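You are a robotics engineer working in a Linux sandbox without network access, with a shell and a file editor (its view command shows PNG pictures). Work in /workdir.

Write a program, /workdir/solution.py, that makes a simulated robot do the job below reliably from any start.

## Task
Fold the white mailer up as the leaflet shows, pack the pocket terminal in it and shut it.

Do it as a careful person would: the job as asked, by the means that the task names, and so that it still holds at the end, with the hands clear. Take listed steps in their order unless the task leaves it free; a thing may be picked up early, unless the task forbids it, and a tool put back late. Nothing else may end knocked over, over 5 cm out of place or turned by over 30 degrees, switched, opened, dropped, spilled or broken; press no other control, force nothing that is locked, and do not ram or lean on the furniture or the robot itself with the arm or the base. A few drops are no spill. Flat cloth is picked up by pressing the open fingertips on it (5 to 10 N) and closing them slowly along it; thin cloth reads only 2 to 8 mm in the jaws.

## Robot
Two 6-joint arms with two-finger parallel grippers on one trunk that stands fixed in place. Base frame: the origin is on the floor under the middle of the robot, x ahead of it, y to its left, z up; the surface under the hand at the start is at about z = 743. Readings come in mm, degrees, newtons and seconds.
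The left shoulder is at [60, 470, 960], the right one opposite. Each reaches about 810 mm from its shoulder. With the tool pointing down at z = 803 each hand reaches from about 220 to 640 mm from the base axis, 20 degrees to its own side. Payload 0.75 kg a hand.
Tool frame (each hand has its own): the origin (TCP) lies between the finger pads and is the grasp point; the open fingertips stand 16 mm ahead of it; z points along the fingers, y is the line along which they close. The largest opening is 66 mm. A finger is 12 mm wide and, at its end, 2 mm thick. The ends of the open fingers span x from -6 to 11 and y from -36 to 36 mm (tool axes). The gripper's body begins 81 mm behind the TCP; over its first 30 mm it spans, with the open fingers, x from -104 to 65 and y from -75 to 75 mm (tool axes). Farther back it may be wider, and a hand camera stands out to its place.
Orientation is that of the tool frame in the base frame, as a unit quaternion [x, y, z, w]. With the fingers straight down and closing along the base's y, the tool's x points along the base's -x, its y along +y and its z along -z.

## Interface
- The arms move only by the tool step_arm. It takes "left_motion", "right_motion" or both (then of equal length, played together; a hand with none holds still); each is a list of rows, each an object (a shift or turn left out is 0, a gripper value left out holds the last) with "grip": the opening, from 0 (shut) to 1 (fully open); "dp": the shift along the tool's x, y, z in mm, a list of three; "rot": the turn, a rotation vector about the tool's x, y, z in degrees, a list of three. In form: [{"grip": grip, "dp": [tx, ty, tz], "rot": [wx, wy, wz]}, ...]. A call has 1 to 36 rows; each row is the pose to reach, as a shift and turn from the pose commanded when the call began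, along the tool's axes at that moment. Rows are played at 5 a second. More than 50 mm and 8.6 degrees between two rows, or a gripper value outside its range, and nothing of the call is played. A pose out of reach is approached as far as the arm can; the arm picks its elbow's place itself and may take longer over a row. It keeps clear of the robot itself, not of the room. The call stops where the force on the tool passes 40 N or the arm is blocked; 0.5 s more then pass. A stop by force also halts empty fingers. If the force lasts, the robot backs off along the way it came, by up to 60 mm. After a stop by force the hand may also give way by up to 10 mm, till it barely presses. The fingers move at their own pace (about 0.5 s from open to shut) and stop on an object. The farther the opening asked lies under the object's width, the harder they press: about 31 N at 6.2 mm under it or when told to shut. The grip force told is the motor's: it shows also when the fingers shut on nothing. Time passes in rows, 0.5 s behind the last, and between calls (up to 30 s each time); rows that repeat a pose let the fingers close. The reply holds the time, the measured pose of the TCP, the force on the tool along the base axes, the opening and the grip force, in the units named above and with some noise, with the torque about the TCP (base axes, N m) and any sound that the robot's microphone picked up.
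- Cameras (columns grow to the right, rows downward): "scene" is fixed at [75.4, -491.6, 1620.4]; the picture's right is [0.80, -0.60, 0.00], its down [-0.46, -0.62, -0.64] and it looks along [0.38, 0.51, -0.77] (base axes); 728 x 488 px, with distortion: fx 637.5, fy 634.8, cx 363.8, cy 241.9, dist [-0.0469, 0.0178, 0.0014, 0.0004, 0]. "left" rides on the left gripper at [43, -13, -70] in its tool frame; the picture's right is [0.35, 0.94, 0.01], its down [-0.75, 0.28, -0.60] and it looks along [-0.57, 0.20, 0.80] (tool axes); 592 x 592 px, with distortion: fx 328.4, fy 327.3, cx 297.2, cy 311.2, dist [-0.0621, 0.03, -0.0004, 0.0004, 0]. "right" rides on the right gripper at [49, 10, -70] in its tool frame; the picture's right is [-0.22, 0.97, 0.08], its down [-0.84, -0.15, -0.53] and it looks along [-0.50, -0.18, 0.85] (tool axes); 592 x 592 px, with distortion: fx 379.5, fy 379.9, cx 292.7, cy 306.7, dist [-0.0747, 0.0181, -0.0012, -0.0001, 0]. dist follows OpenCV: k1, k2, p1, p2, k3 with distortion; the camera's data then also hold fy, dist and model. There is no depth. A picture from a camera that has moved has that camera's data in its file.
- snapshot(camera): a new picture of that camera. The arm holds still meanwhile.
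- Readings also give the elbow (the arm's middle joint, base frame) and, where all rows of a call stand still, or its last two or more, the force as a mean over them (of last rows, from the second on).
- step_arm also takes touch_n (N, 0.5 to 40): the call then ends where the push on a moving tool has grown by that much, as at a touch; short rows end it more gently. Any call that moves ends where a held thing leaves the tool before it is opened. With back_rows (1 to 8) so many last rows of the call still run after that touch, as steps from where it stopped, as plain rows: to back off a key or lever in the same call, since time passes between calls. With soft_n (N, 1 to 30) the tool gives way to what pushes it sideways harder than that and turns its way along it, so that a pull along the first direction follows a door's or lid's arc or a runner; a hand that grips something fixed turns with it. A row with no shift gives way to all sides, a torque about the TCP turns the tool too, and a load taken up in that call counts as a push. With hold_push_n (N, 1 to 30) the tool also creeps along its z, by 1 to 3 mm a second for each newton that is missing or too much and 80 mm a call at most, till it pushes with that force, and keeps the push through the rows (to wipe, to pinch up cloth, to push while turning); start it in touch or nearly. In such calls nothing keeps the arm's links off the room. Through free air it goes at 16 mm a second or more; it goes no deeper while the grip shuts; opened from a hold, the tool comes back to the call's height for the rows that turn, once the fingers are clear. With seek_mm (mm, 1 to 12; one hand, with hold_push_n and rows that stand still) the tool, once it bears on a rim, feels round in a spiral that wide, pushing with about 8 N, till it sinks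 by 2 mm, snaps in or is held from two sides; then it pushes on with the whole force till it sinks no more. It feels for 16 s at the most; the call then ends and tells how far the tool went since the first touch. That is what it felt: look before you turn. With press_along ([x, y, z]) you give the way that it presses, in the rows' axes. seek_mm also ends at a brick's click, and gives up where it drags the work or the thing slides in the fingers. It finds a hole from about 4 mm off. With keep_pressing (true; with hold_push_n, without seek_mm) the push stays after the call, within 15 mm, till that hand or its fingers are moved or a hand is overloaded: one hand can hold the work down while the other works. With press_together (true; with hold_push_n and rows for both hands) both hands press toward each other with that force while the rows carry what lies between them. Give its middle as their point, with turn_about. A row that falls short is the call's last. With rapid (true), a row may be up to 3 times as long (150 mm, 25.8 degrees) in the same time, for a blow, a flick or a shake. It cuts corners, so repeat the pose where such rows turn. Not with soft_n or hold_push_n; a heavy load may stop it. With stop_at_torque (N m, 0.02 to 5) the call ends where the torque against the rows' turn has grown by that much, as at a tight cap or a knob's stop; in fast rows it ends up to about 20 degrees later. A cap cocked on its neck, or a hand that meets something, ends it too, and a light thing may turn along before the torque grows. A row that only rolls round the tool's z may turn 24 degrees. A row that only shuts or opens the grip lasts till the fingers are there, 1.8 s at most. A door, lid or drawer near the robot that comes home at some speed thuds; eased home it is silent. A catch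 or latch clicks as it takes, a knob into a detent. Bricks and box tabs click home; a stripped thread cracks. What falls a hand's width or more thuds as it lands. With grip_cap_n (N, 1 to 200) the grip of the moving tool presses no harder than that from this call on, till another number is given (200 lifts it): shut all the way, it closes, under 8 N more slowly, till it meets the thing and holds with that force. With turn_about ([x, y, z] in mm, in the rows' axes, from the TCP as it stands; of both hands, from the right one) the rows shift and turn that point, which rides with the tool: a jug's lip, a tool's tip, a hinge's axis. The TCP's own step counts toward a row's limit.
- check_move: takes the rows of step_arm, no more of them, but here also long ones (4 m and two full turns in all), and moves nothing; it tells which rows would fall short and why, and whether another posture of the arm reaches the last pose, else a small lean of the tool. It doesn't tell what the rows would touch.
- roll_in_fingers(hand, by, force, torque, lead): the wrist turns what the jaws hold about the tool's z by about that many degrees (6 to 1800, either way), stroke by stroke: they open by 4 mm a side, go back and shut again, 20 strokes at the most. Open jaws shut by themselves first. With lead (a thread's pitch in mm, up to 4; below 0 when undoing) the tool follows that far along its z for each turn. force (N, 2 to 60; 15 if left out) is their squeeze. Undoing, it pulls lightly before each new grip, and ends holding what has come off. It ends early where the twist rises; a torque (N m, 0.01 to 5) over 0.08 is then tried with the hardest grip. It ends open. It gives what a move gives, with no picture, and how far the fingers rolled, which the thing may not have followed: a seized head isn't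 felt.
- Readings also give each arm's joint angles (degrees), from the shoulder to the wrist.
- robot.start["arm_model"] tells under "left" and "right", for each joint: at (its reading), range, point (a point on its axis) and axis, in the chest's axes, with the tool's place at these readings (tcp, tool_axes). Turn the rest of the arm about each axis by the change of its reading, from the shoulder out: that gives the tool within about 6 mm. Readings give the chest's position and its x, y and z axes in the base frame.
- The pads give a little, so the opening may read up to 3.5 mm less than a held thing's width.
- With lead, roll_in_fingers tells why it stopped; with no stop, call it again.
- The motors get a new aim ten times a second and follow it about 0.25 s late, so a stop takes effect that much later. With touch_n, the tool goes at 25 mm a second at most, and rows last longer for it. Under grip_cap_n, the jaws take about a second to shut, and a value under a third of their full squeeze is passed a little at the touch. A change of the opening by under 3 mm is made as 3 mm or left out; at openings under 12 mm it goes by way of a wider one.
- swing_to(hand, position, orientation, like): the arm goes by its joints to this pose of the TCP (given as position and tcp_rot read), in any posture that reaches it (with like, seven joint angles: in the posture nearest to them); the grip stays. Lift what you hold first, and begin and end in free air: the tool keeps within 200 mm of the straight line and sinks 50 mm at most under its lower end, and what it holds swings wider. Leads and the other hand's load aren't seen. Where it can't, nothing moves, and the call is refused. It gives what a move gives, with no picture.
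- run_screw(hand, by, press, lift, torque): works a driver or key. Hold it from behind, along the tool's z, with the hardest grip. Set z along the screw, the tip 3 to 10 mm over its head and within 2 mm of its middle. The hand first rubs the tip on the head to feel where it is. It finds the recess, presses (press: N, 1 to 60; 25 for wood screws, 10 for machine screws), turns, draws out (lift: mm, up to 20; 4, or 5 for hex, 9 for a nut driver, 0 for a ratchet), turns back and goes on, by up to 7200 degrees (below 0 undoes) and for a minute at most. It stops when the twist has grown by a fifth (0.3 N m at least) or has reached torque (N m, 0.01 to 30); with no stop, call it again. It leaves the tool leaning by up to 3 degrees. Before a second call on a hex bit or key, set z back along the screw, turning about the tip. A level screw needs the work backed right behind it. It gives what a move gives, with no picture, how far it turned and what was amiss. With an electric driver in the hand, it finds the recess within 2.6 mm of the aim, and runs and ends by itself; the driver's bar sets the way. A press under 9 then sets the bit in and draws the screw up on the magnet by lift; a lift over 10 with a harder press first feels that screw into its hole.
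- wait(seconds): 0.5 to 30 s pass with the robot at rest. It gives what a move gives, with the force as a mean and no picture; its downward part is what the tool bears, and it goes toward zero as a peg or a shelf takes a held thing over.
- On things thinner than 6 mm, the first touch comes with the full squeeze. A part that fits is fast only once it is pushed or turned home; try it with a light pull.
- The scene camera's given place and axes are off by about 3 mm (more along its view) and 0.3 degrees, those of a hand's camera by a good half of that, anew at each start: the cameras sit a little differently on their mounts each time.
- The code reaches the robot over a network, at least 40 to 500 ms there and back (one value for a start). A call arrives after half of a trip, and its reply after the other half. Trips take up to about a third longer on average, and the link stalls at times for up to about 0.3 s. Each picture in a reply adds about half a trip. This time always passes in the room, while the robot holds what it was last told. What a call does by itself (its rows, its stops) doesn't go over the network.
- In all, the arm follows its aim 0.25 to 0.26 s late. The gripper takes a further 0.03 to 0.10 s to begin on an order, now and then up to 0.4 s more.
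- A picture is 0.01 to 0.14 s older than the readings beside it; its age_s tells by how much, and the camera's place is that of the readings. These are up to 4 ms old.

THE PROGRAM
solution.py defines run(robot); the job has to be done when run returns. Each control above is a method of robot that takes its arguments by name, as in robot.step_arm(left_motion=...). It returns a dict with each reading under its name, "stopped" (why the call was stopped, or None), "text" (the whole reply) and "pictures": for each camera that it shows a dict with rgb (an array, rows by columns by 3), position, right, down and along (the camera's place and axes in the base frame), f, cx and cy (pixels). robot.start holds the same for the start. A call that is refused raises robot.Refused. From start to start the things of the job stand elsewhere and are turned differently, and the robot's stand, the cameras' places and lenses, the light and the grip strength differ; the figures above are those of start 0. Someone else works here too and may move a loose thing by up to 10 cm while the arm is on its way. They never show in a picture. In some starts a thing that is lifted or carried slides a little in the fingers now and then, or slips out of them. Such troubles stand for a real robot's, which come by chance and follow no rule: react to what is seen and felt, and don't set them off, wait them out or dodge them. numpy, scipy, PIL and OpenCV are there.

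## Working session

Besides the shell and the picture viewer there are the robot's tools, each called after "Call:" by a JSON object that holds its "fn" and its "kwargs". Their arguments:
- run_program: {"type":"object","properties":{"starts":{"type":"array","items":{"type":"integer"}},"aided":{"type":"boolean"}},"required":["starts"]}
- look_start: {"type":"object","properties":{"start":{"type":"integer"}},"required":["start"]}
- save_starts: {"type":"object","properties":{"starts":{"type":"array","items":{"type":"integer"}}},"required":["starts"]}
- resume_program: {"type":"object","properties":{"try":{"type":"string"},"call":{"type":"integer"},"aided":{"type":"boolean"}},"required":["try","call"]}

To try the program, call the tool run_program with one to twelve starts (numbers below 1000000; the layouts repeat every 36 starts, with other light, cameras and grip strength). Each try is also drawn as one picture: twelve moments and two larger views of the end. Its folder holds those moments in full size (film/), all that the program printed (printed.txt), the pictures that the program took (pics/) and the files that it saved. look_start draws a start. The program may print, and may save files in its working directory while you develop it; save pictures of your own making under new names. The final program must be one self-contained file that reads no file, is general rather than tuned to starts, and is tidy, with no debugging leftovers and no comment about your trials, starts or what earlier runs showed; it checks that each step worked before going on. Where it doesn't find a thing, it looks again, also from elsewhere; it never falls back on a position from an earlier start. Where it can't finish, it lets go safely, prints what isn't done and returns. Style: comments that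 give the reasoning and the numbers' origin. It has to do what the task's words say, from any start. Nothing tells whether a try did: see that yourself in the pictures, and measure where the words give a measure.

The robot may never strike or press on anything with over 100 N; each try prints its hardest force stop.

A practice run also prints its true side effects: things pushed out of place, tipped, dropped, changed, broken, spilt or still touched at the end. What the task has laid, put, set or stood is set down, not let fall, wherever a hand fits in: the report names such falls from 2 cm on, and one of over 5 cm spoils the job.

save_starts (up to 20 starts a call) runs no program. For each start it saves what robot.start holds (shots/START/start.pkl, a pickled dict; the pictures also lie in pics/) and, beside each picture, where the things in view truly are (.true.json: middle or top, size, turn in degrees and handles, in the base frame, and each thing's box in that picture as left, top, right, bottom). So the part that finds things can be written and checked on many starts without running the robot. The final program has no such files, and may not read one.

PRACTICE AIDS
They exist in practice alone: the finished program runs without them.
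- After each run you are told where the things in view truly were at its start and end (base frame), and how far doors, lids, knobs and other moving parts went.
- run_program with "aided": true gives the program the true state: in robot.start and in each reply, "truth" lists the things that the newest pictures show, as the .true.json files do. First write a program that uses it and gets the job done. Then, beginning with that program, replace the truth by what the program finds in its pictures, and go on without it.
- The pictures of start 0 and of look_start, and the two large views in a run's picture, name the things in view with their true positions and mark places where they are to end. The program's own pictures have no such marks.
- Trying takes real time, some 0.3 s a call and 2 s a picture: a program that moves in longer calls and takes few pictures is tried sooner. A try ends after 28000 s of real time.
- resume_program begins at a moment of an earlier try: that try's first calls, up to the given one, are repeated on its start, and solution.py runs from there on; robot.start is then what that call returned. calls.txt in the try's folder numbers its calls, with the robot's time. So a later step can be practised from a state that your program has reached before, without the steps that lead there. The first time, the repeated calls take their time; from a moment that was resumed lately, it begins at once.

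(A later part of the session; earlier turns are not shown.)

Call:
{"fn": "run_program", "kwargs": {"starts": [20,23,25,26,28,29,34], "aided": true}}

```text
start 20: the program ran to its end; ended at 842 s after 372 calls; force stops 0; side effects: none; picture: runs/084_start20/film.png
truly, at the start (base frame, mm): white mailer middle [340.0, 124.0, 750.0], turned -87.0 degrees; pocket terminal middle [526.0, -317.0, 762.0], turned -94.0 degrees; white mailer inside top [344.0, 124.0, 751.0], turned -87.0 degrees; white mailer left outer wall middle [334.0, 245.0, 750.0], turned to 0.0 degrees (shut 90.0, open 0.0); white mailer left back ear middle [414.0, 245.0, 750.0], turned to 0.0 degrees (shut 90.0, open 0.0); white mailer left wall top middle [332.0, 274.0, 750.0], turned to 0.0 degrees (shut 90.0, open 0.0); white mailer right inner wall middle [349.0, -54.0, 750.0], turned to 0.0 degrees (shut 90.0, open 0.0); white mailer back wall middle [422.0, 128.0, 750.0], turned to -0.0 degrees (shut 90.0, open 0.0); white mailer left inner wall middle [331.0, 301.0, 750.0], turned to 0.0 degrees (shut 90.0, open 0.0); white mailer right wall top middle [348.0, -27.0, 750.0], turned to 0.0 degrees (shut 90.0, open 0.0); white mailer left front ear middle [254.0, 237.0, 750.0], turned to -0.0 degrees (shut 90.0, open 0.0); white mailer front wall middle [258.0, 119.0, 750.0], turned to 0.0 degrees (shut 90.0, open 0.0); white mailer left lid wing middle [499.0, 239.0, 750.0], turned to 0.0 degrees (shut 90.0, open 0.0); white mailer right outer wall middle [346.0, 2.0, 750.0], turned to 0.0 degrees (shut 90.0, open 0.0); white mailer right front ear middle [266.0, 2.0, 750.0], turned to -0.0 degrees (shut 90.0, open 0.0); white mailer lid middle [503.0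, 132.0, 750.0], turned to -0.0 degrees (shut 90.0, open 0.0)
truly, at the end (base frame, mm): white mailer left wall top middle [351.0, 146.0, 802.0], turned to 87.8 degrees (shut 90.0, open 0.0); white mailer right wall top middle [353.0, -42.0, 802.0], turned to 89.6 degrees (shut 90.0, open 0.0); white mailer left lid wing middle [350.0, 139.0, 780.0], turned to 91.4 degrees (shut 90.0, open 0.0); white mailer right lid wing middle [351.0, -36.0, 780.0], turned to 88.8 degrees (shut 90.0, open 0.0); white mailer left outer wall middle [351.0, 148.0, 776.0], turned to 89.5 degrees (shut 90.0, open 0.0); white mailer right outer wall middle [353.0, -44.0, 776.0], turned to 89.5 degrees (shut 90.0, open 0.0); white mailer left inner wall middle [351.0, 143.0, 776.0], turned to 92.3 degrees (shut 90.0, open 0.0); white mailer right inner wall middle [353.0, -39.0, 776.0], turned to 89.6 degrees (shut 90.0, open 0.0); white mailer lid middle [352.0, 52.0, 799.0], turned to 90.8 degrees (shut 90.0, open 0.0); white mailer back wall middle [407.0, 53.0, 776.0], turned to 91.4 degrees (shut 90.0, open 0.0); white mailer front wall middle [296.0, 52.0, 775.0], turned to 89.0 degrees (shut 90.0, open 0.0); white mailer tuck flap middle [298.0, 52.0, 774.0], turned to 88.8 degrees (shut 90.0, open 0.0); mailer leaflet middle [728.0, 182.0, 881.0], turned -85.0 degrees; stripe reader middle [412.0, -488.0, 753.0], turned -123.0 degrees; flat battery middle [540.0, -462.0, 754.0], turned -83.0 degrees
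truly, parts that move: white mailer left outer wall turns from 90 (shut) to 0 (open) degrees: 0 at the start, 0 to 90.5 on the way, 89.5 at the end; white mailer left back ear turns from 90 (shut) to 0 (open) degrees: 0 at the start, -6.9 to 164.9 on the way, 89.5 at the end; white mailer left wall top turns from 90 (shut) to 0 (open) degrees: 0 at the start, -0.3 to 102 on the way, 87.8 at the end; white mailer right inner wall turns from 90 (shut) to 0 (open) degrees: 0 at the start, 0 to 105.8 on the way, 89.6 at the end; white mailer back wall turns from 90 (shut) to 0 (open) degrees: -0 at the start, -0 to 143.5 on the way, 91.4 at the end; white mailer left inner wall turns from 90 (shut) to 0 (open) degrees: 0 at the start, 0 to 106.2 on the way, 92.3 at the end; white mailer right wall top turns from 90 (shut) to 0 (open) degrees: 0 at the start, -0.6 to 101.7 on the way, 89.6 at the end; white mailer left front ear turns from 90 (shut) to 0 (open) degrees: -0 at the start, -41.9 to 171.7 on the way, 89.5 at the end
27 cal [343.8 124.6 -87.2] [3.8 0.6] -0.4 7
30 rise -1 2.4
65 cal [366.4  66.1 -86.7] [ 6.4 -0.9] -0.3 20
71 rise -1 -0.1
91 rise 1 -1.5
  !! 240 ['heard: click, click']
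  !! 255 ['heard: click, click']
320 AGAIN [362  51 -89] q78   
331 AGAIN [360  49 -89] q76 [ 2.6 -0.5 -0.4]   
END
cpu 59

start 23: the program ran to its end; ended at 986 s after 488 calls; force stops 4, the hardest at 47 N; side effects: none; picture: runs/084_start23/film.png
truly, at the start (base frame, mm): white mailer middle [339.0, 168.0, 739.0], turned -97.0 degrees; pocket terminal middle [457.0, -158.0, 752.0], turned 91.0 degrees; white mailer inside top [343.0, 167.0, 740.0], turned -97.0 degrees; white mailer right inner wall middle [316.0, -9.0, 739.0], turned to 0.0 degrees (shut 90.0, open 0.0); white mailer right wall top middle [319.0, 19.0, 739.0], turned to 0.0 degrees (shut 90.0, open 0.0); white mailer right outer wall middle [323.0, 47.0, 739.0], turned to 0.0 degrees (shut 90.0, open 0.0); white mailer right back ear middle [403.0, 41.0, 739.0], turned to 0.0 degrees (shut 90.0, open 0.0); white mailer right front ear middle [244.0, 61.0, 739.0], turned to -0.0 degrees (shut 90.0, open 0.0); white mailer right lid wing middle [489.0, 41.0, 739.0], turned to 0.0 degrees (shut 90.0, open 0.0); white mailer left outer wall middle [354.0, 289.0, 739.0], turned to 0.0 degrees (shut 90.0, open 0.0); white mailer back wall middle [420.0, 157.0, 739.0], turned to -0.0 degrees (shut 90.0, open 0.0); white mailer left wall top middle [358.0, 317.0, 739.0], turned to 0.0 degrees (shut 90.0, open 0.0); white mailer left back ear middle [434.0, 274.0, 739.0], turned to 0.0 degrees (shut 90.0, open 0.0); white mailer left front ear middle [274.0, 295.0, 739.0], turned to -0.0 degrees (shut 90.0, open 0.0); white mailer front wall middle [258.0, 178.0, 739.0], turned to 0.0 degrees (shut 90.0, open 0.0); white mailer left inner wall middle [362.0, 344.0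, 739.0], turned to 0.0 degrees (shut 90.0, open 0.0)
truly, at the end (base frame, mm): white mailer right wall top middle [373.0, -34.0, 791.0], turned to 88.6 degrees (shut 90.0, open 0.0); white mailer left wall top middle [353.0, 152.0, 791.0], turned to 88.1 degrees (shut 90.0, open 0.0); white mailer right lid wing middle [371.0, -29.0, 770.0], turned to 87.9 degrees (shut 90.0, open 0.0); white mailer right outer wall middle [373.0, -37.0, 765.0], turned to 89.5 degrees (shut 90.0, open 0.0); white mailer left lid wing middle [352.0, 147.0, 770.0], turned to 87.8 degrees (shut 90.0, open 0.0); white mailer right inner wall middle [373.0, -32.0, 766.0], turned to 91.7 degrees (shut 90.0, open 0.0); white mailer left outer wall middle [353.0, 154.0, 765.0], turned to 89.5 degrees (shut 90.0, open 0.0); white mailer left inner wall middle [354.0, 150.0, 766.0], turned to 92.1 degrees (shut 90.0, open 0.0); white mailer lid middle [363.0, 59.0, 789.0], turned to 90.8 degrees (shut 90.0, open 0.0); white mailer back wall middle [418.0, 65.0, 765.0], turned to 91.4 degrees (shut 90.0, open 0.0); white mailer front wall middle [307.0, 53.0, 765.0], turned to 89.1 degrees (shut 90.0, open 0.0); white mailer tuck flap middle [309.0, 53.0, 764.0], turned to 88.7 degrees (shut 90.0, open 0.0); mailer leaflet middle [701.0, 111.0, 871.0], turned -101.0 degrees; round speaker middle [238.0, -422.0, 743.0], turned -72.0 degrees; flat battery middle [350.0, -452.0, 744.0], turned -119.0 degrees; carton of user guides middle [620.0, -433.0, 777.0], turned -53.0 degrees
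truly, parts that move: white mailer right inner wall turns from 90 (shut) to 0 (open) degrees: 0 at the start, 0 to 109.8 on the way, 91.7 at the end; white mailer right wall top turns from 90 (shut) to 0 (open) degrees: 0 at the start, -0.5 to 102.5 on the way, 88.6 at the end; white mailer right outer wall turns from 90 (shut) to 0 (open) degrees: 0 at the start, 0 to 90.5 on the way, 89.5 at the end; white mailer right back ear turns from 90 (shut) to 0 (open) degrees: 0 at the start, -6.4 to 162.6 on the way, 89.5 at the end; white mailer right front ear turns from 90 (shut) to 0 (open) degrees: -0 at the start, -59.6 to 171.9 on the way, 89.5 at the end; white mailer right lid wing turns from 90 (shut) to 0 (open) degrees: 0 at the start, -0.5 to 88 on the way, 87.9 at the end; white mailer left outer wall turns from 90 (shut) to 0 (open) degrees: 0 at the start, -0.1 to 90.5 on the way, 89.5 at the end; white mailer back wall turns from 90 (shut) to 0 (open) degrees: -0 at the start, -0 to 143.1 on the way, 91.4 at the end
27 cal [338.5 165.  -97.4] [-0.5 -3. ] 1.0 7
53 rise -1 0.3
88 cal [320.2  68.2 -84.9] [ 0.2 -1.8] 0.7 20
94 rise -1 -0.3
114 rise 1 -1.0
  !! 261 ['heard: click, click']
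  !! 279 ['heard: click, click']
packing the terminal: row 9 44N
packing the terminal: row 9 47N
packing the terminal: row 9 40N
packing the terminal: row 10 43N
END
cpu 95

start 25: the program ran to its end; ended at 929 s after 412 calls; force stops 0; side effects: none; picture: runs/084_start25/film.png
truly, at the start (base frame, mm): white mailer middle [350.0, 199.0, 737.0], turned -73.0 degrees; pocket terminal middle [411.0, -252.0, 749.0], turned -44.0 degrees; white mailer inside top [354.0, 200.0, 738.0], turned -73.0 degrees; white mailer right inner wall middle [403.0, 29.0, 737.0], turned to 0.0 degrees (shut 90.0, open 0.0); white mailer right wall top middle [395.0, 56.0, 737.0], turned to 0.0 degrees (shut 90.0, open 0.0); white mailer right front ear middle [309.0, 63.0, 737.0], turned to -0.0 degrees (shut 90.0, open 0.0); white mailer right outer wall middle [387.0, 83.0, 737.0], turned to 0.0 degrees (shut 90.0, open 0.0); white mailer left outer wall middle [314.0, 316.0, 737.0], turned to 0.0 degrees (shut 90.0, open 0.0); white mailer back wall middle [429.0, 224.0, 737.0], turned to -0.0 degrees (shut 90.0, open 0.0); white mailer front wall middle [272.0, 175.0, 737.0], turned to 0.0 degrees (shut 90.0, open 0.0); white mailer left back ear middle [392.0, 336.0, 737.0], turned to 0.0 degrees (shut 90.0, open 0.0); white mailer left wall top middle [306.0, 343.0, 737.0], turned to 0.0 degrees (shut 90.0, open 0.0); white mailer left front ear middle [239.0, 288.0, 737.0], turned to -0.0 degrees (shut 90.0, open 0.0); white mailer left inner wall middle [298.0, 369.0, 737.0], turned to 0.0 degrees (shut 90.0, open 0.0); white mailer right back ear middle [462.0, 111.0, 737.0], turned to 0.0 degrees (shut 90.0, open 0.0); white mailer lid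 middle [506.0, 248.0, 737.0], turned to -0.0 degrees (shut 90.0, open 0.0)
truly, at the end (base frame, mm): white mailer right wall top middle [359.0, -40.0, 789.0], turned to 87.8 degrees (shut 90.0, open 0.0); white mailer left wall top middle [354.0, 148.0, 789.0], turned to 88.4 degrees (shut 90.0, open 0.0); white mailer right lid wing middle [357.0, -34.0, 767.0], turned to 88.1 degrees (shut 90.0, open 0.0); white mailer right outer wall middle [359.0, -42.0, 763.0], turned to 89.5 degrees (shut 90.0, open 0.0); white mailer left lid wing middle [353.0, 142.0, 767.0], turned to 87.8 degrees (shut 90.0, open 0.0); white mailer right inner wall middle [359.0, -37.0, 763.0], turned to 92.1 degrees (shut 90.0, open 0.0); white mailer left outer wall middle [354.0, 150.0, 763.0], turned to 89.5 degrees (shut 90.0, open 0.0); white mailer left inner wall middle [354.0, 145.0, 763.0], turned to 91.8 degrees (shut 90.0, open 0.0); white mailer lid middle [357.0, 54.0, 787.0], turned to 91.3 degrees (shut 90.0, open 0.0); white mailer back wall middle [412.0, 55.0, 763.0], turned to 91.0 degrees (shut 90.0, open 0.0); white mailer front wall middle [300.0, 52.0, 762.0], turned to 89.3 degrees (shut 90.0, open 0.0); white mailer tuck flap middle [302.0, 52.0, 761.0], turned to 88.2 degrees (shut 90.0, open 0.0); stripe reader middle [408.0, -414.0, 740.0], turned -92.0 degrees; flat battery middle [526.0, -399.0, 740.0], turned -65.0 degrees; mailer leaflet middle [760.0, 99.0, 868.0], turned -88.0 degrees; round speaker middle [480.0, -466.0, 740.0], turned -105.0 degrees
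truly, parts that move: white mailer right inner wall turns from 90 (shut) to 0 (open) degrees: 0 at the start, 0 to 108.3 on the way, 92.1 at the end; white mailer right wall top turns from 90 (shut) to 0 (open) degrees: 0 at the start, -0.6 to 98 on the way, 87.8 at the end; white mailer right front ear turns from 90 (shut) to 0 (open) degrees: -0 at the start, -63 to 172 on the way, 89.5 at the end; white mailer right outer wall turns from 90 (shut) to 0 (open) degrees: 0 at the start, 0 to 90.5 on the way, 89.5 at the end; white mailer left outer wall turns from 90 (shut) to 0 (open) degrees: 0 at the start, 0 to 90.5 on the way, 89.5 at the end; white mailer back wall turns from 90 (shut) to 0 (open) degrees: -0 at the start, -0 to 145 on the way, 91 at the end; white mailer front wall turns from 90 (shut) to 0 (open) degrees: 0 at the start, 0 to 158.6 on the way, 89.3 at the end; white mailer left back ear turns from 90 (shut) to 0 (open) degrees: 0 at the start, -10.3 to 161.2 on the way, 89.5 at the end
27 cal [354.9 201.8 -72.7] [4.9 2.8] 1.0 7
51 rise -1 -3.0
62 rise -1 -4.7
73 rise -1 -2.9
108 cal [371.5  75.  -88.7] [2.5 3. ] 0.1 20
114 rise -1 -3.1
134 rise 1 -1.3
  !! 292 ['heard: click, click']
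  !! 307 ['heard: click, click']
END
cpu 67

start 26: the program ran to its end; ended at 809 s after 408 calls; force stops 0; side effects: none; picture: runs/084_start26/film.png
truly, at the start (base frame, mm): white mailer middle [319.0, 159.0, 745.0], turned -116.0 degrees; pocket terminal middle [472.0, -108.0, 757.0], turned -26.0 degrees; white mailer inside top [322.0, 157.0, 746.0], turned -116.0 degrees; white mailer right inner wall middle [241.0, -2.0, 745.0], turned to 0.0 degrees (shut 90.0, open 0.0); white mailer left outer wall middle [372.0, 269.0, 745.0], turned to 0.0 degrees (shut 90.0, open 0.0); white mailer right wall top middle [253.0, 24.0, 745.0], turned to 0.0 degrees (shut 90.0, open 0.0); white mailer right back ear middle [340.0, 18.0, 745.0], turned to 0.0 degrees (shut 90.0, open 0.0); white mailer right outer wall middle [266.0, 49.0, 745.0], turned to 0.0 degrees (shut 90.0, open 0.0); white mailer left wall top middle [384.0, 294.0, 745.0], turned to 0.0 degrees (shut 90.0, open 0.0); white mailer left front ear middle [298.0, 300.0, 745.0], turned to -0.0 degrees (shut 90.0, open 0.0); white mailer left back ear middle [442.0, 230.0, 745.0], turned to 0.0 degrees (shut 90.0, open 0.0); white mailer left inner wall middle [396.0, 319.0, 745.0], turned to 0.0 degrees (shut 90.0, open 0.0); white mailer front wall middle [245.0, 194.0, 745.0], turned to 0.0 degrees (shut 90.0, open 0.0); white mailer back wall middle [393.0, 123.0, 745.0], turned to -0.0 degrees (shut 90.0, open 0.0); white mailer right lid wing middle [421.0, -9.0, 745.0], turned to 0.0 degrees (shut 90.0, open 0.0); white mailer right front ear middle [195.0, 88.0, 745.0], turned to -0.0 degrees (shut 90.0, open 0.0)
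truly, at the end (base frame, mm): white mailer left wall top middle [351.0, 149.0, 797.0], turned to 88.1 degrees (shut 90.0, open 0.0); white mailer right wall top middle [357.0, -39.0, 797.0], turned to 92.5 degrees (shut 90.0, open 0.0); white mailer right lid wing middle [356.0, -33.0, 775.0], turned to 88.8 degrees (shut 90.0, open 0.0); white mailer left lid wing middle [350.0, 143.0, 775.0], turned to 87.9 degrees (shut 90.0, open 0.0); white mailer right outer wall middle [357.0, -41.0, 771.0], turned to 89.5 degrees (shut 90.0, open 0.0); white mailer left outer wall middle [350.0, 151.0, 771.0], turned to 89.5 degrees (shut 90.0, open 0.0); white mailer left inner wall middle [351.0, 146.0, 772.0], turned to 92.1 degrees (shut 90.0, open 0.0); white mailer right inner wall middle [357.0, -36.0, 771.0], turned to 86.7 degrees (shut 90.0, open 0.0); white mailer lid middle [354.0, 55.0, 795.0], turned to 91.5 degrees (shut 90.0, open 0.0); white mailer back wall middle [410.0, 57.0, 771.0], turned to 90.7 degrees (shut 90.0, open 0.0); white mailer tuck flap middle [300.0, 53.0, 770.0], turned to 88.0 degrees (shut 90.0, open 0.0); white mailer front wall middle [298.0, 53.0, 771.0], turned to 89.3 degrees (shut 90.0, open 0.0); mailer leaflet middle [734.0, 133.0, 877.0], turned -88.0 degrees; stripe reader middle [334.0, -453.0, 749.0], turned -111.0 degrees; flat battery middle [486.0, -440.0, 749.0], turned -60.0 degrees
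truly, parts that move: white mailer right inner wall turns from 90 (shut) to 0 (open) degrees: 0 at the start, 0 to 106.8 on the way, 86.7 at the end; white mailer left outer wall turns from 90 (shut) to 0 (open) degrees: 0 at the start, 0 to 90.5 on the way, 89.5 at the end; white mailer right wall top turns from 90 (shut) to 0 (open) degrees: 0 at the start, -0.5 to 101.9 on the way, 92.5 at the end; white mailer right back ear turns from 90 (shut) to 0 (open) degrees: 0 at the start, -6.8 to 162.3 on the way, 89.5 at the end; white mailer right outer wall turns from 90 (shut) to 0 (open) degrees: 0 at the start, 0 to 90.5 on the way, 89.5 at the end; white mailer left wall top turns from 90 (shut) to 0 (open) degrees: 0 at the start, -0.5 to 101 on the way, 88.1 at the end; white mailer left front ear turns from 90 (shut) to 0 (open) degrees: -0 at the start, -43.5 to 171.7 on the way, 89.5 at the end; white mailer left back ear turns from 90 (shut) to 0 (open) degrees: 0 at the start, -7.2 to 160 on the way, 89.5 at the end
27 cal [ 323.4  158.8 -115.6] [ 4.4 -0.2] 0.8 7
bringing the blank between the hands: the left arm has no posture for the push
58 rise -1 1.1
bringing the blank between the hands: the left arm has no posture for the push
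bringing the blank between the hands: the left arm has no posture for the push
80 rise -1 1.4
115 cal [314.   47.2 -90.5] [ 7.  -0.8] 0.6 20
121 rise -1 -0.4
141 rise 1 -0.9
  !! 286 ['heard: click, click']
  !! 301 ['heard: click, click']
END
cpu 70

start 28: the program ran to its end; ended at 720 s after 272 calls; force stops 1, the hardest at 54 N; side effects: none; picture: runs/084_start28/film.png
truly, at the start (base frame, mm): white mailer middle [301.0, 129.0, 739.0], turned -91.0 degrees; pocket terminal middle [369.0, -178.0, 751.0], turned 101.0 degrees; white mailer inside top [305.0, 129.0, 740.0], turned -91.0 degrees; white mailer left back ear middle [383.0, 245.0, 739.0], turned to 0.0 degrees (shut 90.0, open 0.0); white mailer left wall top middle [304.0, 279.0, 739.0], turned to 0.0 degrees (shut 90.0, open 0.0); white mailer left outer wall middle [303.0, 251.0, 739.0], turned to 0.0 degrees (shut 90.0, open 0.0); white mailer left inner wall middle [304.0, 307.0, 739.0], turned to 0.0 degrees (shut 90.0, open 0.0); white mailer left lid wing middle [468.0, 232.0, 739.0], turned to 0.0 degrees (shut 90.0, open 0.0); white mailer left front ear middle [222.0, 248.0, 739.0], turned to -0.0 degrees (shut 90.0, open 0.0); white mailer back wall middle [383.0, 127.0, 739.0], turned to -0.0 degrees (shut 90.0, open 0.0); white mailer lid middle [463.0, 125.0, 739.0], turned to -0.0 degrees (shut 90.0, open 0.0); white mailer right inner wall middle [297.0, -49.0, 739.0], turned to 0.0 degrees (shut 90.0, open 0.0); white mailer right wall top middle [298.0, -22.0, 739.0], turned to 0.0 degrees (shut 90.0, open 0.0); white mailer front wall middle [219.0, 130.0, 739.0], turned to 0.0 degrees (shut 90.0, open 0.0); white mailer right outer wall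 middle [298.0, 7.0, 739.0], turned to 0.0 degrees (shut 90.0, open 0.0); white mailer right front ear middle [218.0, 13.0, 739.0], turned to -0.0 degrees (shut 90.0, open 0.0)
truly, at the end (base frame, mm): white mailer middle [348.0, 42.0, 740.0], turned 15.0 degrees; pocket terminal middle [359.0, -347.0, 751.0], turned -90.0 degrees; white mailer inside top [347.0, 46.0, 741.0], turned 15.0 degrees; white mailer tuck flap middle [300.0, 219.0, 873.0], turned to 1.1 degrees (shut 90.0, open 0.0); white mailer right lid wing middle [417.0, 197.0, 818.0], turned to 0.0 degrees (shut 90.0, open 0.0); white mailer lid middle [314.0, 168.0, 816.0], turned to 0.7 degrees (shut 90.0, open 0.0); white mailer left lid wing middle [211.0, 141.0, 818.0], turned to 1.3 degrees (shut 90.0, open 0.0); stripe reader middle [377.0, -514.0, 743.0], turned -103.0 degrees; round speaker middle [471.0, -449.0, 742.0], turned -129.0 degrees; white mailer back wall middle [328.0, 114.0, 758.0], turned to 46.6 degrees (shut 90.0, open 0.0); white mailer right back ear middle [442.0, 144.0, 756.0], turned to -0.1 degrees (shut 90.0, open 0.0); white mailer left back ear middle [217.0, 78.0, 761.0], turned to 17.0 degrees (shut 90.0, open 0.0); flat battery middle [504.0, -515.0, 743.0], turned -43.0 degrees; aerial frame middle [375.0, -606.0, 743.0], turned -68.0 degrees; white mailer left front ear middle [255.0, -66.0, 743.0], turned to 6.1 degrees (shut 90.0, open 0.0); white mailer right outer wall middle [466.0, 74.0, 740.0], turned to 0.6 degrees (shut 90.0, open 0.0)
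truly, parts that move: white mailer left back ear turns from 90 (shut) to 0 (open) degrees: 0 at the start, 0 to 20.5 on the way, 17 at the end; white mailer left wall top turns from 90 (shut) to 0 (open) degrees: 0 at the start, 0 to 9.4 on the way, 1 at the end; white mailer left outer wall turns from 90 (shut) to 0 (open) degrees: 0 at the start, 0 to 16.9 on the way, 5.5 at the end; white mailer left inner wall turns from 90 (shut) to 0 (open) degrees: 0 at the start, 0 to 1 on the way, 1 at the end; white mailer left lid wing turns from 90 (shut) to 0 (open) degrees: 0 at the start, -0.7 to 1.3 on the way, 1.3 at the end; white mailer left front ear turns from 90 (shut) to 0 (open) degrees: -0 at the start, -0 to 15.4 on the way, 6.1 at the end; white mailer back wall turns from 90 (shut) to 0 (open) degrees: -0 at the start, -0 to 65.3 on the way, 46.6 at the end; white mailer lid turns from 90 (shut) to 0 (open) degrees: -0 at the start, -1.5 to 3.9 on the way, 0.7 at the end
27 cal [301.2 129.4 -90.9] [0.2 0.4] 0.6 6
53 rise -1 -1.0
88 cal [317.2  69.2 -90.6] [1.2 1.2] 0.4 18
94 rise -1 -1.0
raising the long walls: the right hand has missed the card
raising the long walls: row 11 54N
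149 AGAIN [360  54 -88] q5 [ 47.4  47.  -81.8] FW=2(-6) LFE=1(9) RFE=15(29) LOST TILT
160 AGAIN [360  54 -88] q5 [-37.6 348.   -1.2] LOW=0(11) LOST TILT
165 AGAIN [360  54 -88] q4 [ 46.4  46.  -51.2]  LOST TILT
176 AGAIN [360  54 -88] q4 [-33.6 342.   -9. ]  LOST TILT
raising the long walls: the mailer does not show clearly
181 AGAIN [360  54 -88] q3 [  11.4   11.  -103.5] BW=49(60) RFE=15(5) LOST 
192 AGAIN [360  54 -88] q3 [  10.4   11.  -103. ]  LOST 
197 AGAIN [360  54 -88] q3 [  10.4   11.  -103. ]  LOST 
208 AGAIN [360  54 -88] q3 [  10.4   11.  -103. ]  LOST 
raising the long walls: the mailer does not show clearly
213 AGAIN [360  54 -88] q3 [  10.4   11.  -103. ]  LOST 
224 AGAIN [360  54 -88] q3 [  10.4   11.  -103. ]  LOST 
229 AGAIN [360  54 -88] q3 [  10.4   11.  -103. ]  LOST 
240 AGAIN [360  54 -88] q3 [  10.4   11.  -103. ]  LOST 
raising the long walls: the mailer does not show clearly
245 AGAIN [360  54 -88] q3 [  10.4   11.  -103. ]  LOST 
256 AGAIN [360  54 -88] q4 [  10.4   11.  -103. ]  LOST 
261 AGAIN [360  54 -88] q3 [  10.4   11.  -103. ]  LOST 
272 AGAIN [360  54 -88] q3 [  10.4   11.  -103. ]  LOST 
raising the long walls: the mailer does not show clearly
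272 UNFINISHED raising the long walls
cpu 281

start 29: the program ran to its end; ended at 926 s after 377 calls; force stops 0; side effects: none; picture: runs/084_start29/film.png
truly, at the start (base frame, mm): white mailer middle [352.0, 146.0, 748.0], turned -87.0 degrees; pocket terminal middle [343.0, -97.0, 761.0], turned 70.0 degrees; white mailer inside top [356.0, 146.0, 749.0], turned -87.0 degrees; white mailer left outer wall middle [344.0, 268.0, 748.0], turned to -0.0 degrees (shut 90.0, open 0.0); white mailer left wall top middle [343.0, 296.0, 748.0], turned to -0.0 degrees (shut 90.0, open 0.0); white mailer right front ear middle [278.0, 23.0, 747.0], turned to 0.0 degrees (shut 90.0, open 0.0); white mailer right inner wall middle [362.0, -32.0, 747.0], turned to -0.0 degrees (shut 90.0, open 0.0); white mailer left back ear middle [425.0, 268.0, 748.0], turned to -0.0 degrees (shut 90.0, open 0.0); white mailer right wall top middle [361.0, -4.0, 748.0], turned to -0.0 degrees (shut 90.0, open 0.0); white mailer left front ear middle [264.0, 259.0, 748.0], turned to 0.0 degrees (shut 90.0, open 0.0); white mailer left inner wall middle [341.0, 324.0, 748.0], turned to -0.0 degrees (shut 90.0, open 0.0); white mailer back wall middle [434.0, 151.0, 748.0], turned to -0.0 degrees (shut 90.0, open 0.0); white mailer right outer wall middle [359.0, 24.0, 748.0], turned to -0.0 degrees (shut 90.0, open 0.0); white mailer front wall middle [270.0, 141.0, 747.0], turned to 0.0 degrees (shut 90.0, open 0.0); white mailer left lid wing middle [510.0, 262.0, 748.0], turned to -0.0 degrees (shut 90.0, open 0.0); white mailer lid middle [514.0, 156.0, 748.0], turned to 0.0 degrees (shut 90.0, open 0.0)
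truly, at the end (base frame, mm): white mailer right wall top middle [377.0, -42.0, 799.0], turned to 89.2 degrees (shut 90.0, open 0.0); white mailer left wall top middle [358.0, 144.0, 799.0], turned to 88.8 degrees (shut 90.0, open 0.0); white mailer right lid wing middle [374.0, -37.0, 778.0], turned to 87.8 degrees (shut 90.0, open 0.0); white mailer right outer wall middle [377.0, -45.0, 774.0], turned to 89.5 degrees (shut 90.0, open 0.0); white mailer left lid wing middle [357.0, 139.0, 778.0], turned to 87.8 degrees (shut 90.0, open 0.0); white mailer right inner wall middle [376.0, -40.0, 774.0], turned to 91.0 degrees (shut 90.0, open 0.0); white mailer left outer wall middle [358.0, 146.0, 774.0], turned to 89.5 degrees (shut 90.0, open 0.0); white mailer left inner wall middle [358.0, 142.0, 774.0], turned to 91.4 degrees (shut 90.0, open 0.0); white mailer lid middle [367.0, 51.0, 797.0], turned to 90.7 degrees (shut 90.0, open 0.0); white mailer back wall middle [422.0, 56.0, 773.0], turned to 91.4 degrees (shut 90.0, open 0.0); white mailer front wall middle [311.0, 45.0, 773.0], turned to 89.0 degrees (shut 90.0, open 0.0); white mailer tuck flap middle [313.0, 45.0, 772.0], turned to 88.8 degrees (shut 90.0, open 0.0); flat battery middle [548.0, -350.0, 751.0], turned -107.0 degrees; stripe reader middle [348.0, -409.0, 751.0], turned -75.0 degrees; round speaker middle [435.0, -418.0, 750.0], turned -98.0 degrees; mailer leaflet middle [735.0, 235.0, 879.0], turned -85.0 degrees
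truly, parts that move: white mailer left outer wall turns from 90 (shut) to 0 (open) degrees: -0 at the start, -0.3 to 90.5 on the way, 89.5 at the end; white mailer left wall top turns from 90 (shut) to 0 (open) degrees: -0 at the start, -0.2 to 101.2 on the way, 88.8 at the end; white mailer right front ear turns from 90 (shut) to 0 (open) degrees: 0 at the start, -41.8 to 172 on the way, 89.5 at the end; white mailer right inner wall turns from 90 (shut) to 0 (open) degrees: -0 at the start, -0 to 107.7 on the way, 91 at the end; white mailer left back ear turns from 90 (shut) to 0 (open) degrees: -0 at the start, -3.3 to 164.2 on the way, 89.5 at the end; white mailer right wall top turns from 90 (shut) to 0 (open) degrees: -0 at the start, -0.7 to 100.3 on the way, 89.2 at the end; white mailer left front ear turns from 90 (shut) to 0 (open) degrees: 0 at the start, -41.8 to 170 on the way, 89.5 at the end; white mailer left inner wall turns from 90 (shut) to 0 (open) degrees: -0 at the start, -0 to 112.8 on the way, 91.4 at the end
27 cal [350.5 146.1 -86. ] [-1.5  0.1] 0.7 7
49 rise -1 -1.7
84 cal [359.4  53.6 -85.9] [-1.6  1.6] 2.2 20
90 rise -1 -1.4
109 rise 1 -0.4
  !! 258 ['heard: click, click']
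  !! 274 ['heard: click, click']
END
cpu 58

start 34: the program ran to its end; ended at 943 s after 410 calls; force stops 0; side effects: none; picture: runs/084_start34/film.png
truly, at the start (base frame, mm): white mailer middle [315.0, 120.0, 744.0], turned -64.0 degrees; pocket terminal middle [423.0, -258.0, 757.0], turned -134.0 degrees; white mailer inside top [318.0, 122.0, 745.0], turned -64.0 degrees; white mailer back wall middle [388.0, 157.0, 744.0], turned to -0.0 degrees (shut 90.0, open 0.0); white mailer lid middle [461.0, 193.0, 744.0], turned to -0.0 degrees (shut 90.0, open 0.0); white mailer left back ear middle [334.0, 261.0, 744.0], turned to 0.0 degrees (shut 90.0, open 0.0); white mailer left lid wing middle [415.0, 289.0, 744.0], turned to 0.0 degrees (shut 90.0, open 0.0); white mailer left outer wall middle [260.0, 229.0, 744.0], turned to 0.0 degrees (shut 90.0, open 0.0); white mailer right back ear middle [439.0, 50.0, 744.0], turned to 0.0 degrees (shut 90.0, open 0.0); white mailer left wall top middle [248.0, 255.0, 744.0], turned to 0.0 degrees (shut 90.0, open 0.0); white mailer right lid wing middle [510.0, 98.0, 744.0], turned to 0.0 degrees (shut 90.0, open 0.0); white mailer tuck flap middle [530.0, 227.0, 744.0], turned to -0.0 degrees (shut 90.0, open 0.0); white mailer front wall middle [242.0, 84.0, 744.0], turned to 0.0 degrees (shut 90.0, open 0.0); white mailer right outer wall middle [369.0, 11.0, 744.0], turned to 0.0 degrees (shut 90.0, open 0.0); white mailer left inner wall middle [235.0, 280.0, 744.0], turned to 0.0 degrees (shut 90.0, open 0.0); white mailer left front ear middle [190.0, 190.0, 744.0], turned to -0.0 degrees (shut 90.0, open 0.0)
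truly, at the end (base frame, mm): white mailer right wall top middle [367.0, -42.0, 796.0], turned to 89.3 degrees (shut 90.0, open 0.0); white mailer left wall top middle [356.0, 145.0, 796.0], turned to 88.2 degrees (shut 90.0, open 0.0); white mailer right lid wing middle [365.0, -36.0, 775.0], turned to 88.2 degrees (shut 90.0, open 0.0); white mailer right outer wall middle [367.0, -44.0, 770.0], turned to 89.5 degrees (shut 90.0, open 0.0); white mailer left lid wing middle [355.0, 140.0, 775.0], turned to 87.9 degrees (shut 90.0, open 0.0); white mailer right inner wall middle [367.0, -39.0, 771.0], turned to 90.4 degrees (shut 90.0, open 0.0); white mailer left outer wall middle [356.0, 148.0, 770.0], turned to 89.5 degrees (shut 90.0, open 0.0); white mailer left inner wall middle [356.0, 143.0, 771.0], turned to 91.9 degrees (shut 90.0, open 0.0); white mailer lid middle [361.0, 52.0, 794.0], turned to 90.7 degrees (shut 90.0, open 0.0); white mailer back wall middle [417.0, 55.0, 770.0], turned to 91.5 degrees (shut 90.0, open 0.0); white mailer front wall middle [305.0, 48.0, 770.0], turned to 89.0 degrees (shut 90.0, open 0.0); white mailer tuck flap middle [307.0, 49.0, 769.0], turned to 88.8 degrees (shut 90.0, open 0.0); mailer leaflet middle [722.0, 112.0, 876.0], turned -95.0 degrees; round speaker middle [343.0, -488.0, 748.0], turned -50.0 degrees
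truly, parts that move: white mailer back wall turns from 90 (shut) to 0 (open) degrees: -0 at the start, -0 to 143.6 on the way, 91.5 at the end; white mailer lid turns from 90 (shut) to 0 (open) degrees: -0 at the start, -26.8 to 90.7 on the way, 90.7 at the end; white mailer left back ear turns from 90 (shut) to 0 (open) degrees: 0 at the start, -7.3 to 164.8 on the way, 89.5 at the end; white mailer left lid wing turns from 90 (shut) to 0 (open) degrees: 0 at the start, -11.1 to 87.9 on the way, 87.9 at the end; white mailer left outer wall turns from 90 (shut) to 0 (open) degrees: 0 at the start, 0 to 90.5 on the way, 89.5 at the end; white mailer right back ear turns from 90 (shut) to 0 (open) degrees: 0 at the start, -6.8 to 164.4 on the way, 89.5 at the end; white mailer left wall top turns from 90 (shut) to 0 (open) degrees: 0 at the start, -0.3 to 102.5 on the way, 88.2 at the end; white mailer right lid wing turns from 90 (shut) to 0 (open) degrees: 0 at the start, -0.8 to 88.2 on the way, 88.2 at the end
27 cal [309.9 122.3 -63.6] [-5.1  2.3] 1.8 7
55 rise -1 0.7
66 rise -1 0.3
101 cal [309.3  63.5 -85.2] [-4.7  1.5] 1.3 20
107 rise -1 -0.6
127 rise 1 -1.8
  !! 290 ['heard: click, click']
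  !! 305 ['heard: click, click']
END
cpu 69
```

```bash
cd /workdir; wc -l src/*; ls dev runs | head -150
```

```text
  400 src/a_base.py
  146 src/b_mailer.py
  296 src/c_vision.py
  141 src/d_room.py
  569 src/e_hand.py
  411 src/f_job.py
 1963 total
dev:
arm.py
b.py
cal1.py
cal2.py
core.py
d2.py
d3.py
dry.py
e1.py
e2.py
e3.py
e4.py
e5.py
ed.py
f1.py
flat.py
g.py
geo.py
h.py
hz.py
keep.pkl
kin.py
l.py
lg.py
lib0.py
mk.py
mont.py
old
rk.py
s.py
stiff.py
t.py
t1.py
t2.py
t3.py
t4.py
t5.py
t6.py
t7.py
tail.py
tb.py
te.py
tk.py
top.py
ts.py
u.py
v.py
x.py
y.py

runs:
003_start0
004_start0
006_start0
007_start0
008_start0
009_start0
010_start0
011_start0
012_start0
013_start0
014_start0
015_start0
016_start0
017_start0
018_start0
019_start0
020_start0
021_start0
022_start0
023_start0
024_start0
025_start0
026_start0
027_start0
028_start0
029_start0
030_start0
031_start0
032_start0
033_start0
034_start0
035_start0
036_start0
037_start0
038_start0
039_start0
040_start0
041_start0
042_start0
043_start0
044_start0
045_start0
046_start1
046_start13
046_start24
046_start32
047_start1
047_start24
048_start0
048_start1
048_start13
049_start0
049_start1
049_start13
050_start13
051_start13
052_start13
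053_start13
054_start0
054_start1
054_start2
054_start3
055_start0
056_start0
057_start2
058_start1
059_start1
060_start1
061_start1
062_start0
062_start2
062_start3
062_start4
063_start0
063_start2
063_start4
063_start5
064_start5
065_start2
066_start2
066_start4
067_start2
067_start4
067_start6
068_start2
068_start6
069_start6
070_start6
071_start10
071_start7
071_start8
071_start9
072_start10
073_start10
074_start10
075_start11
076_start12
076_start21
```

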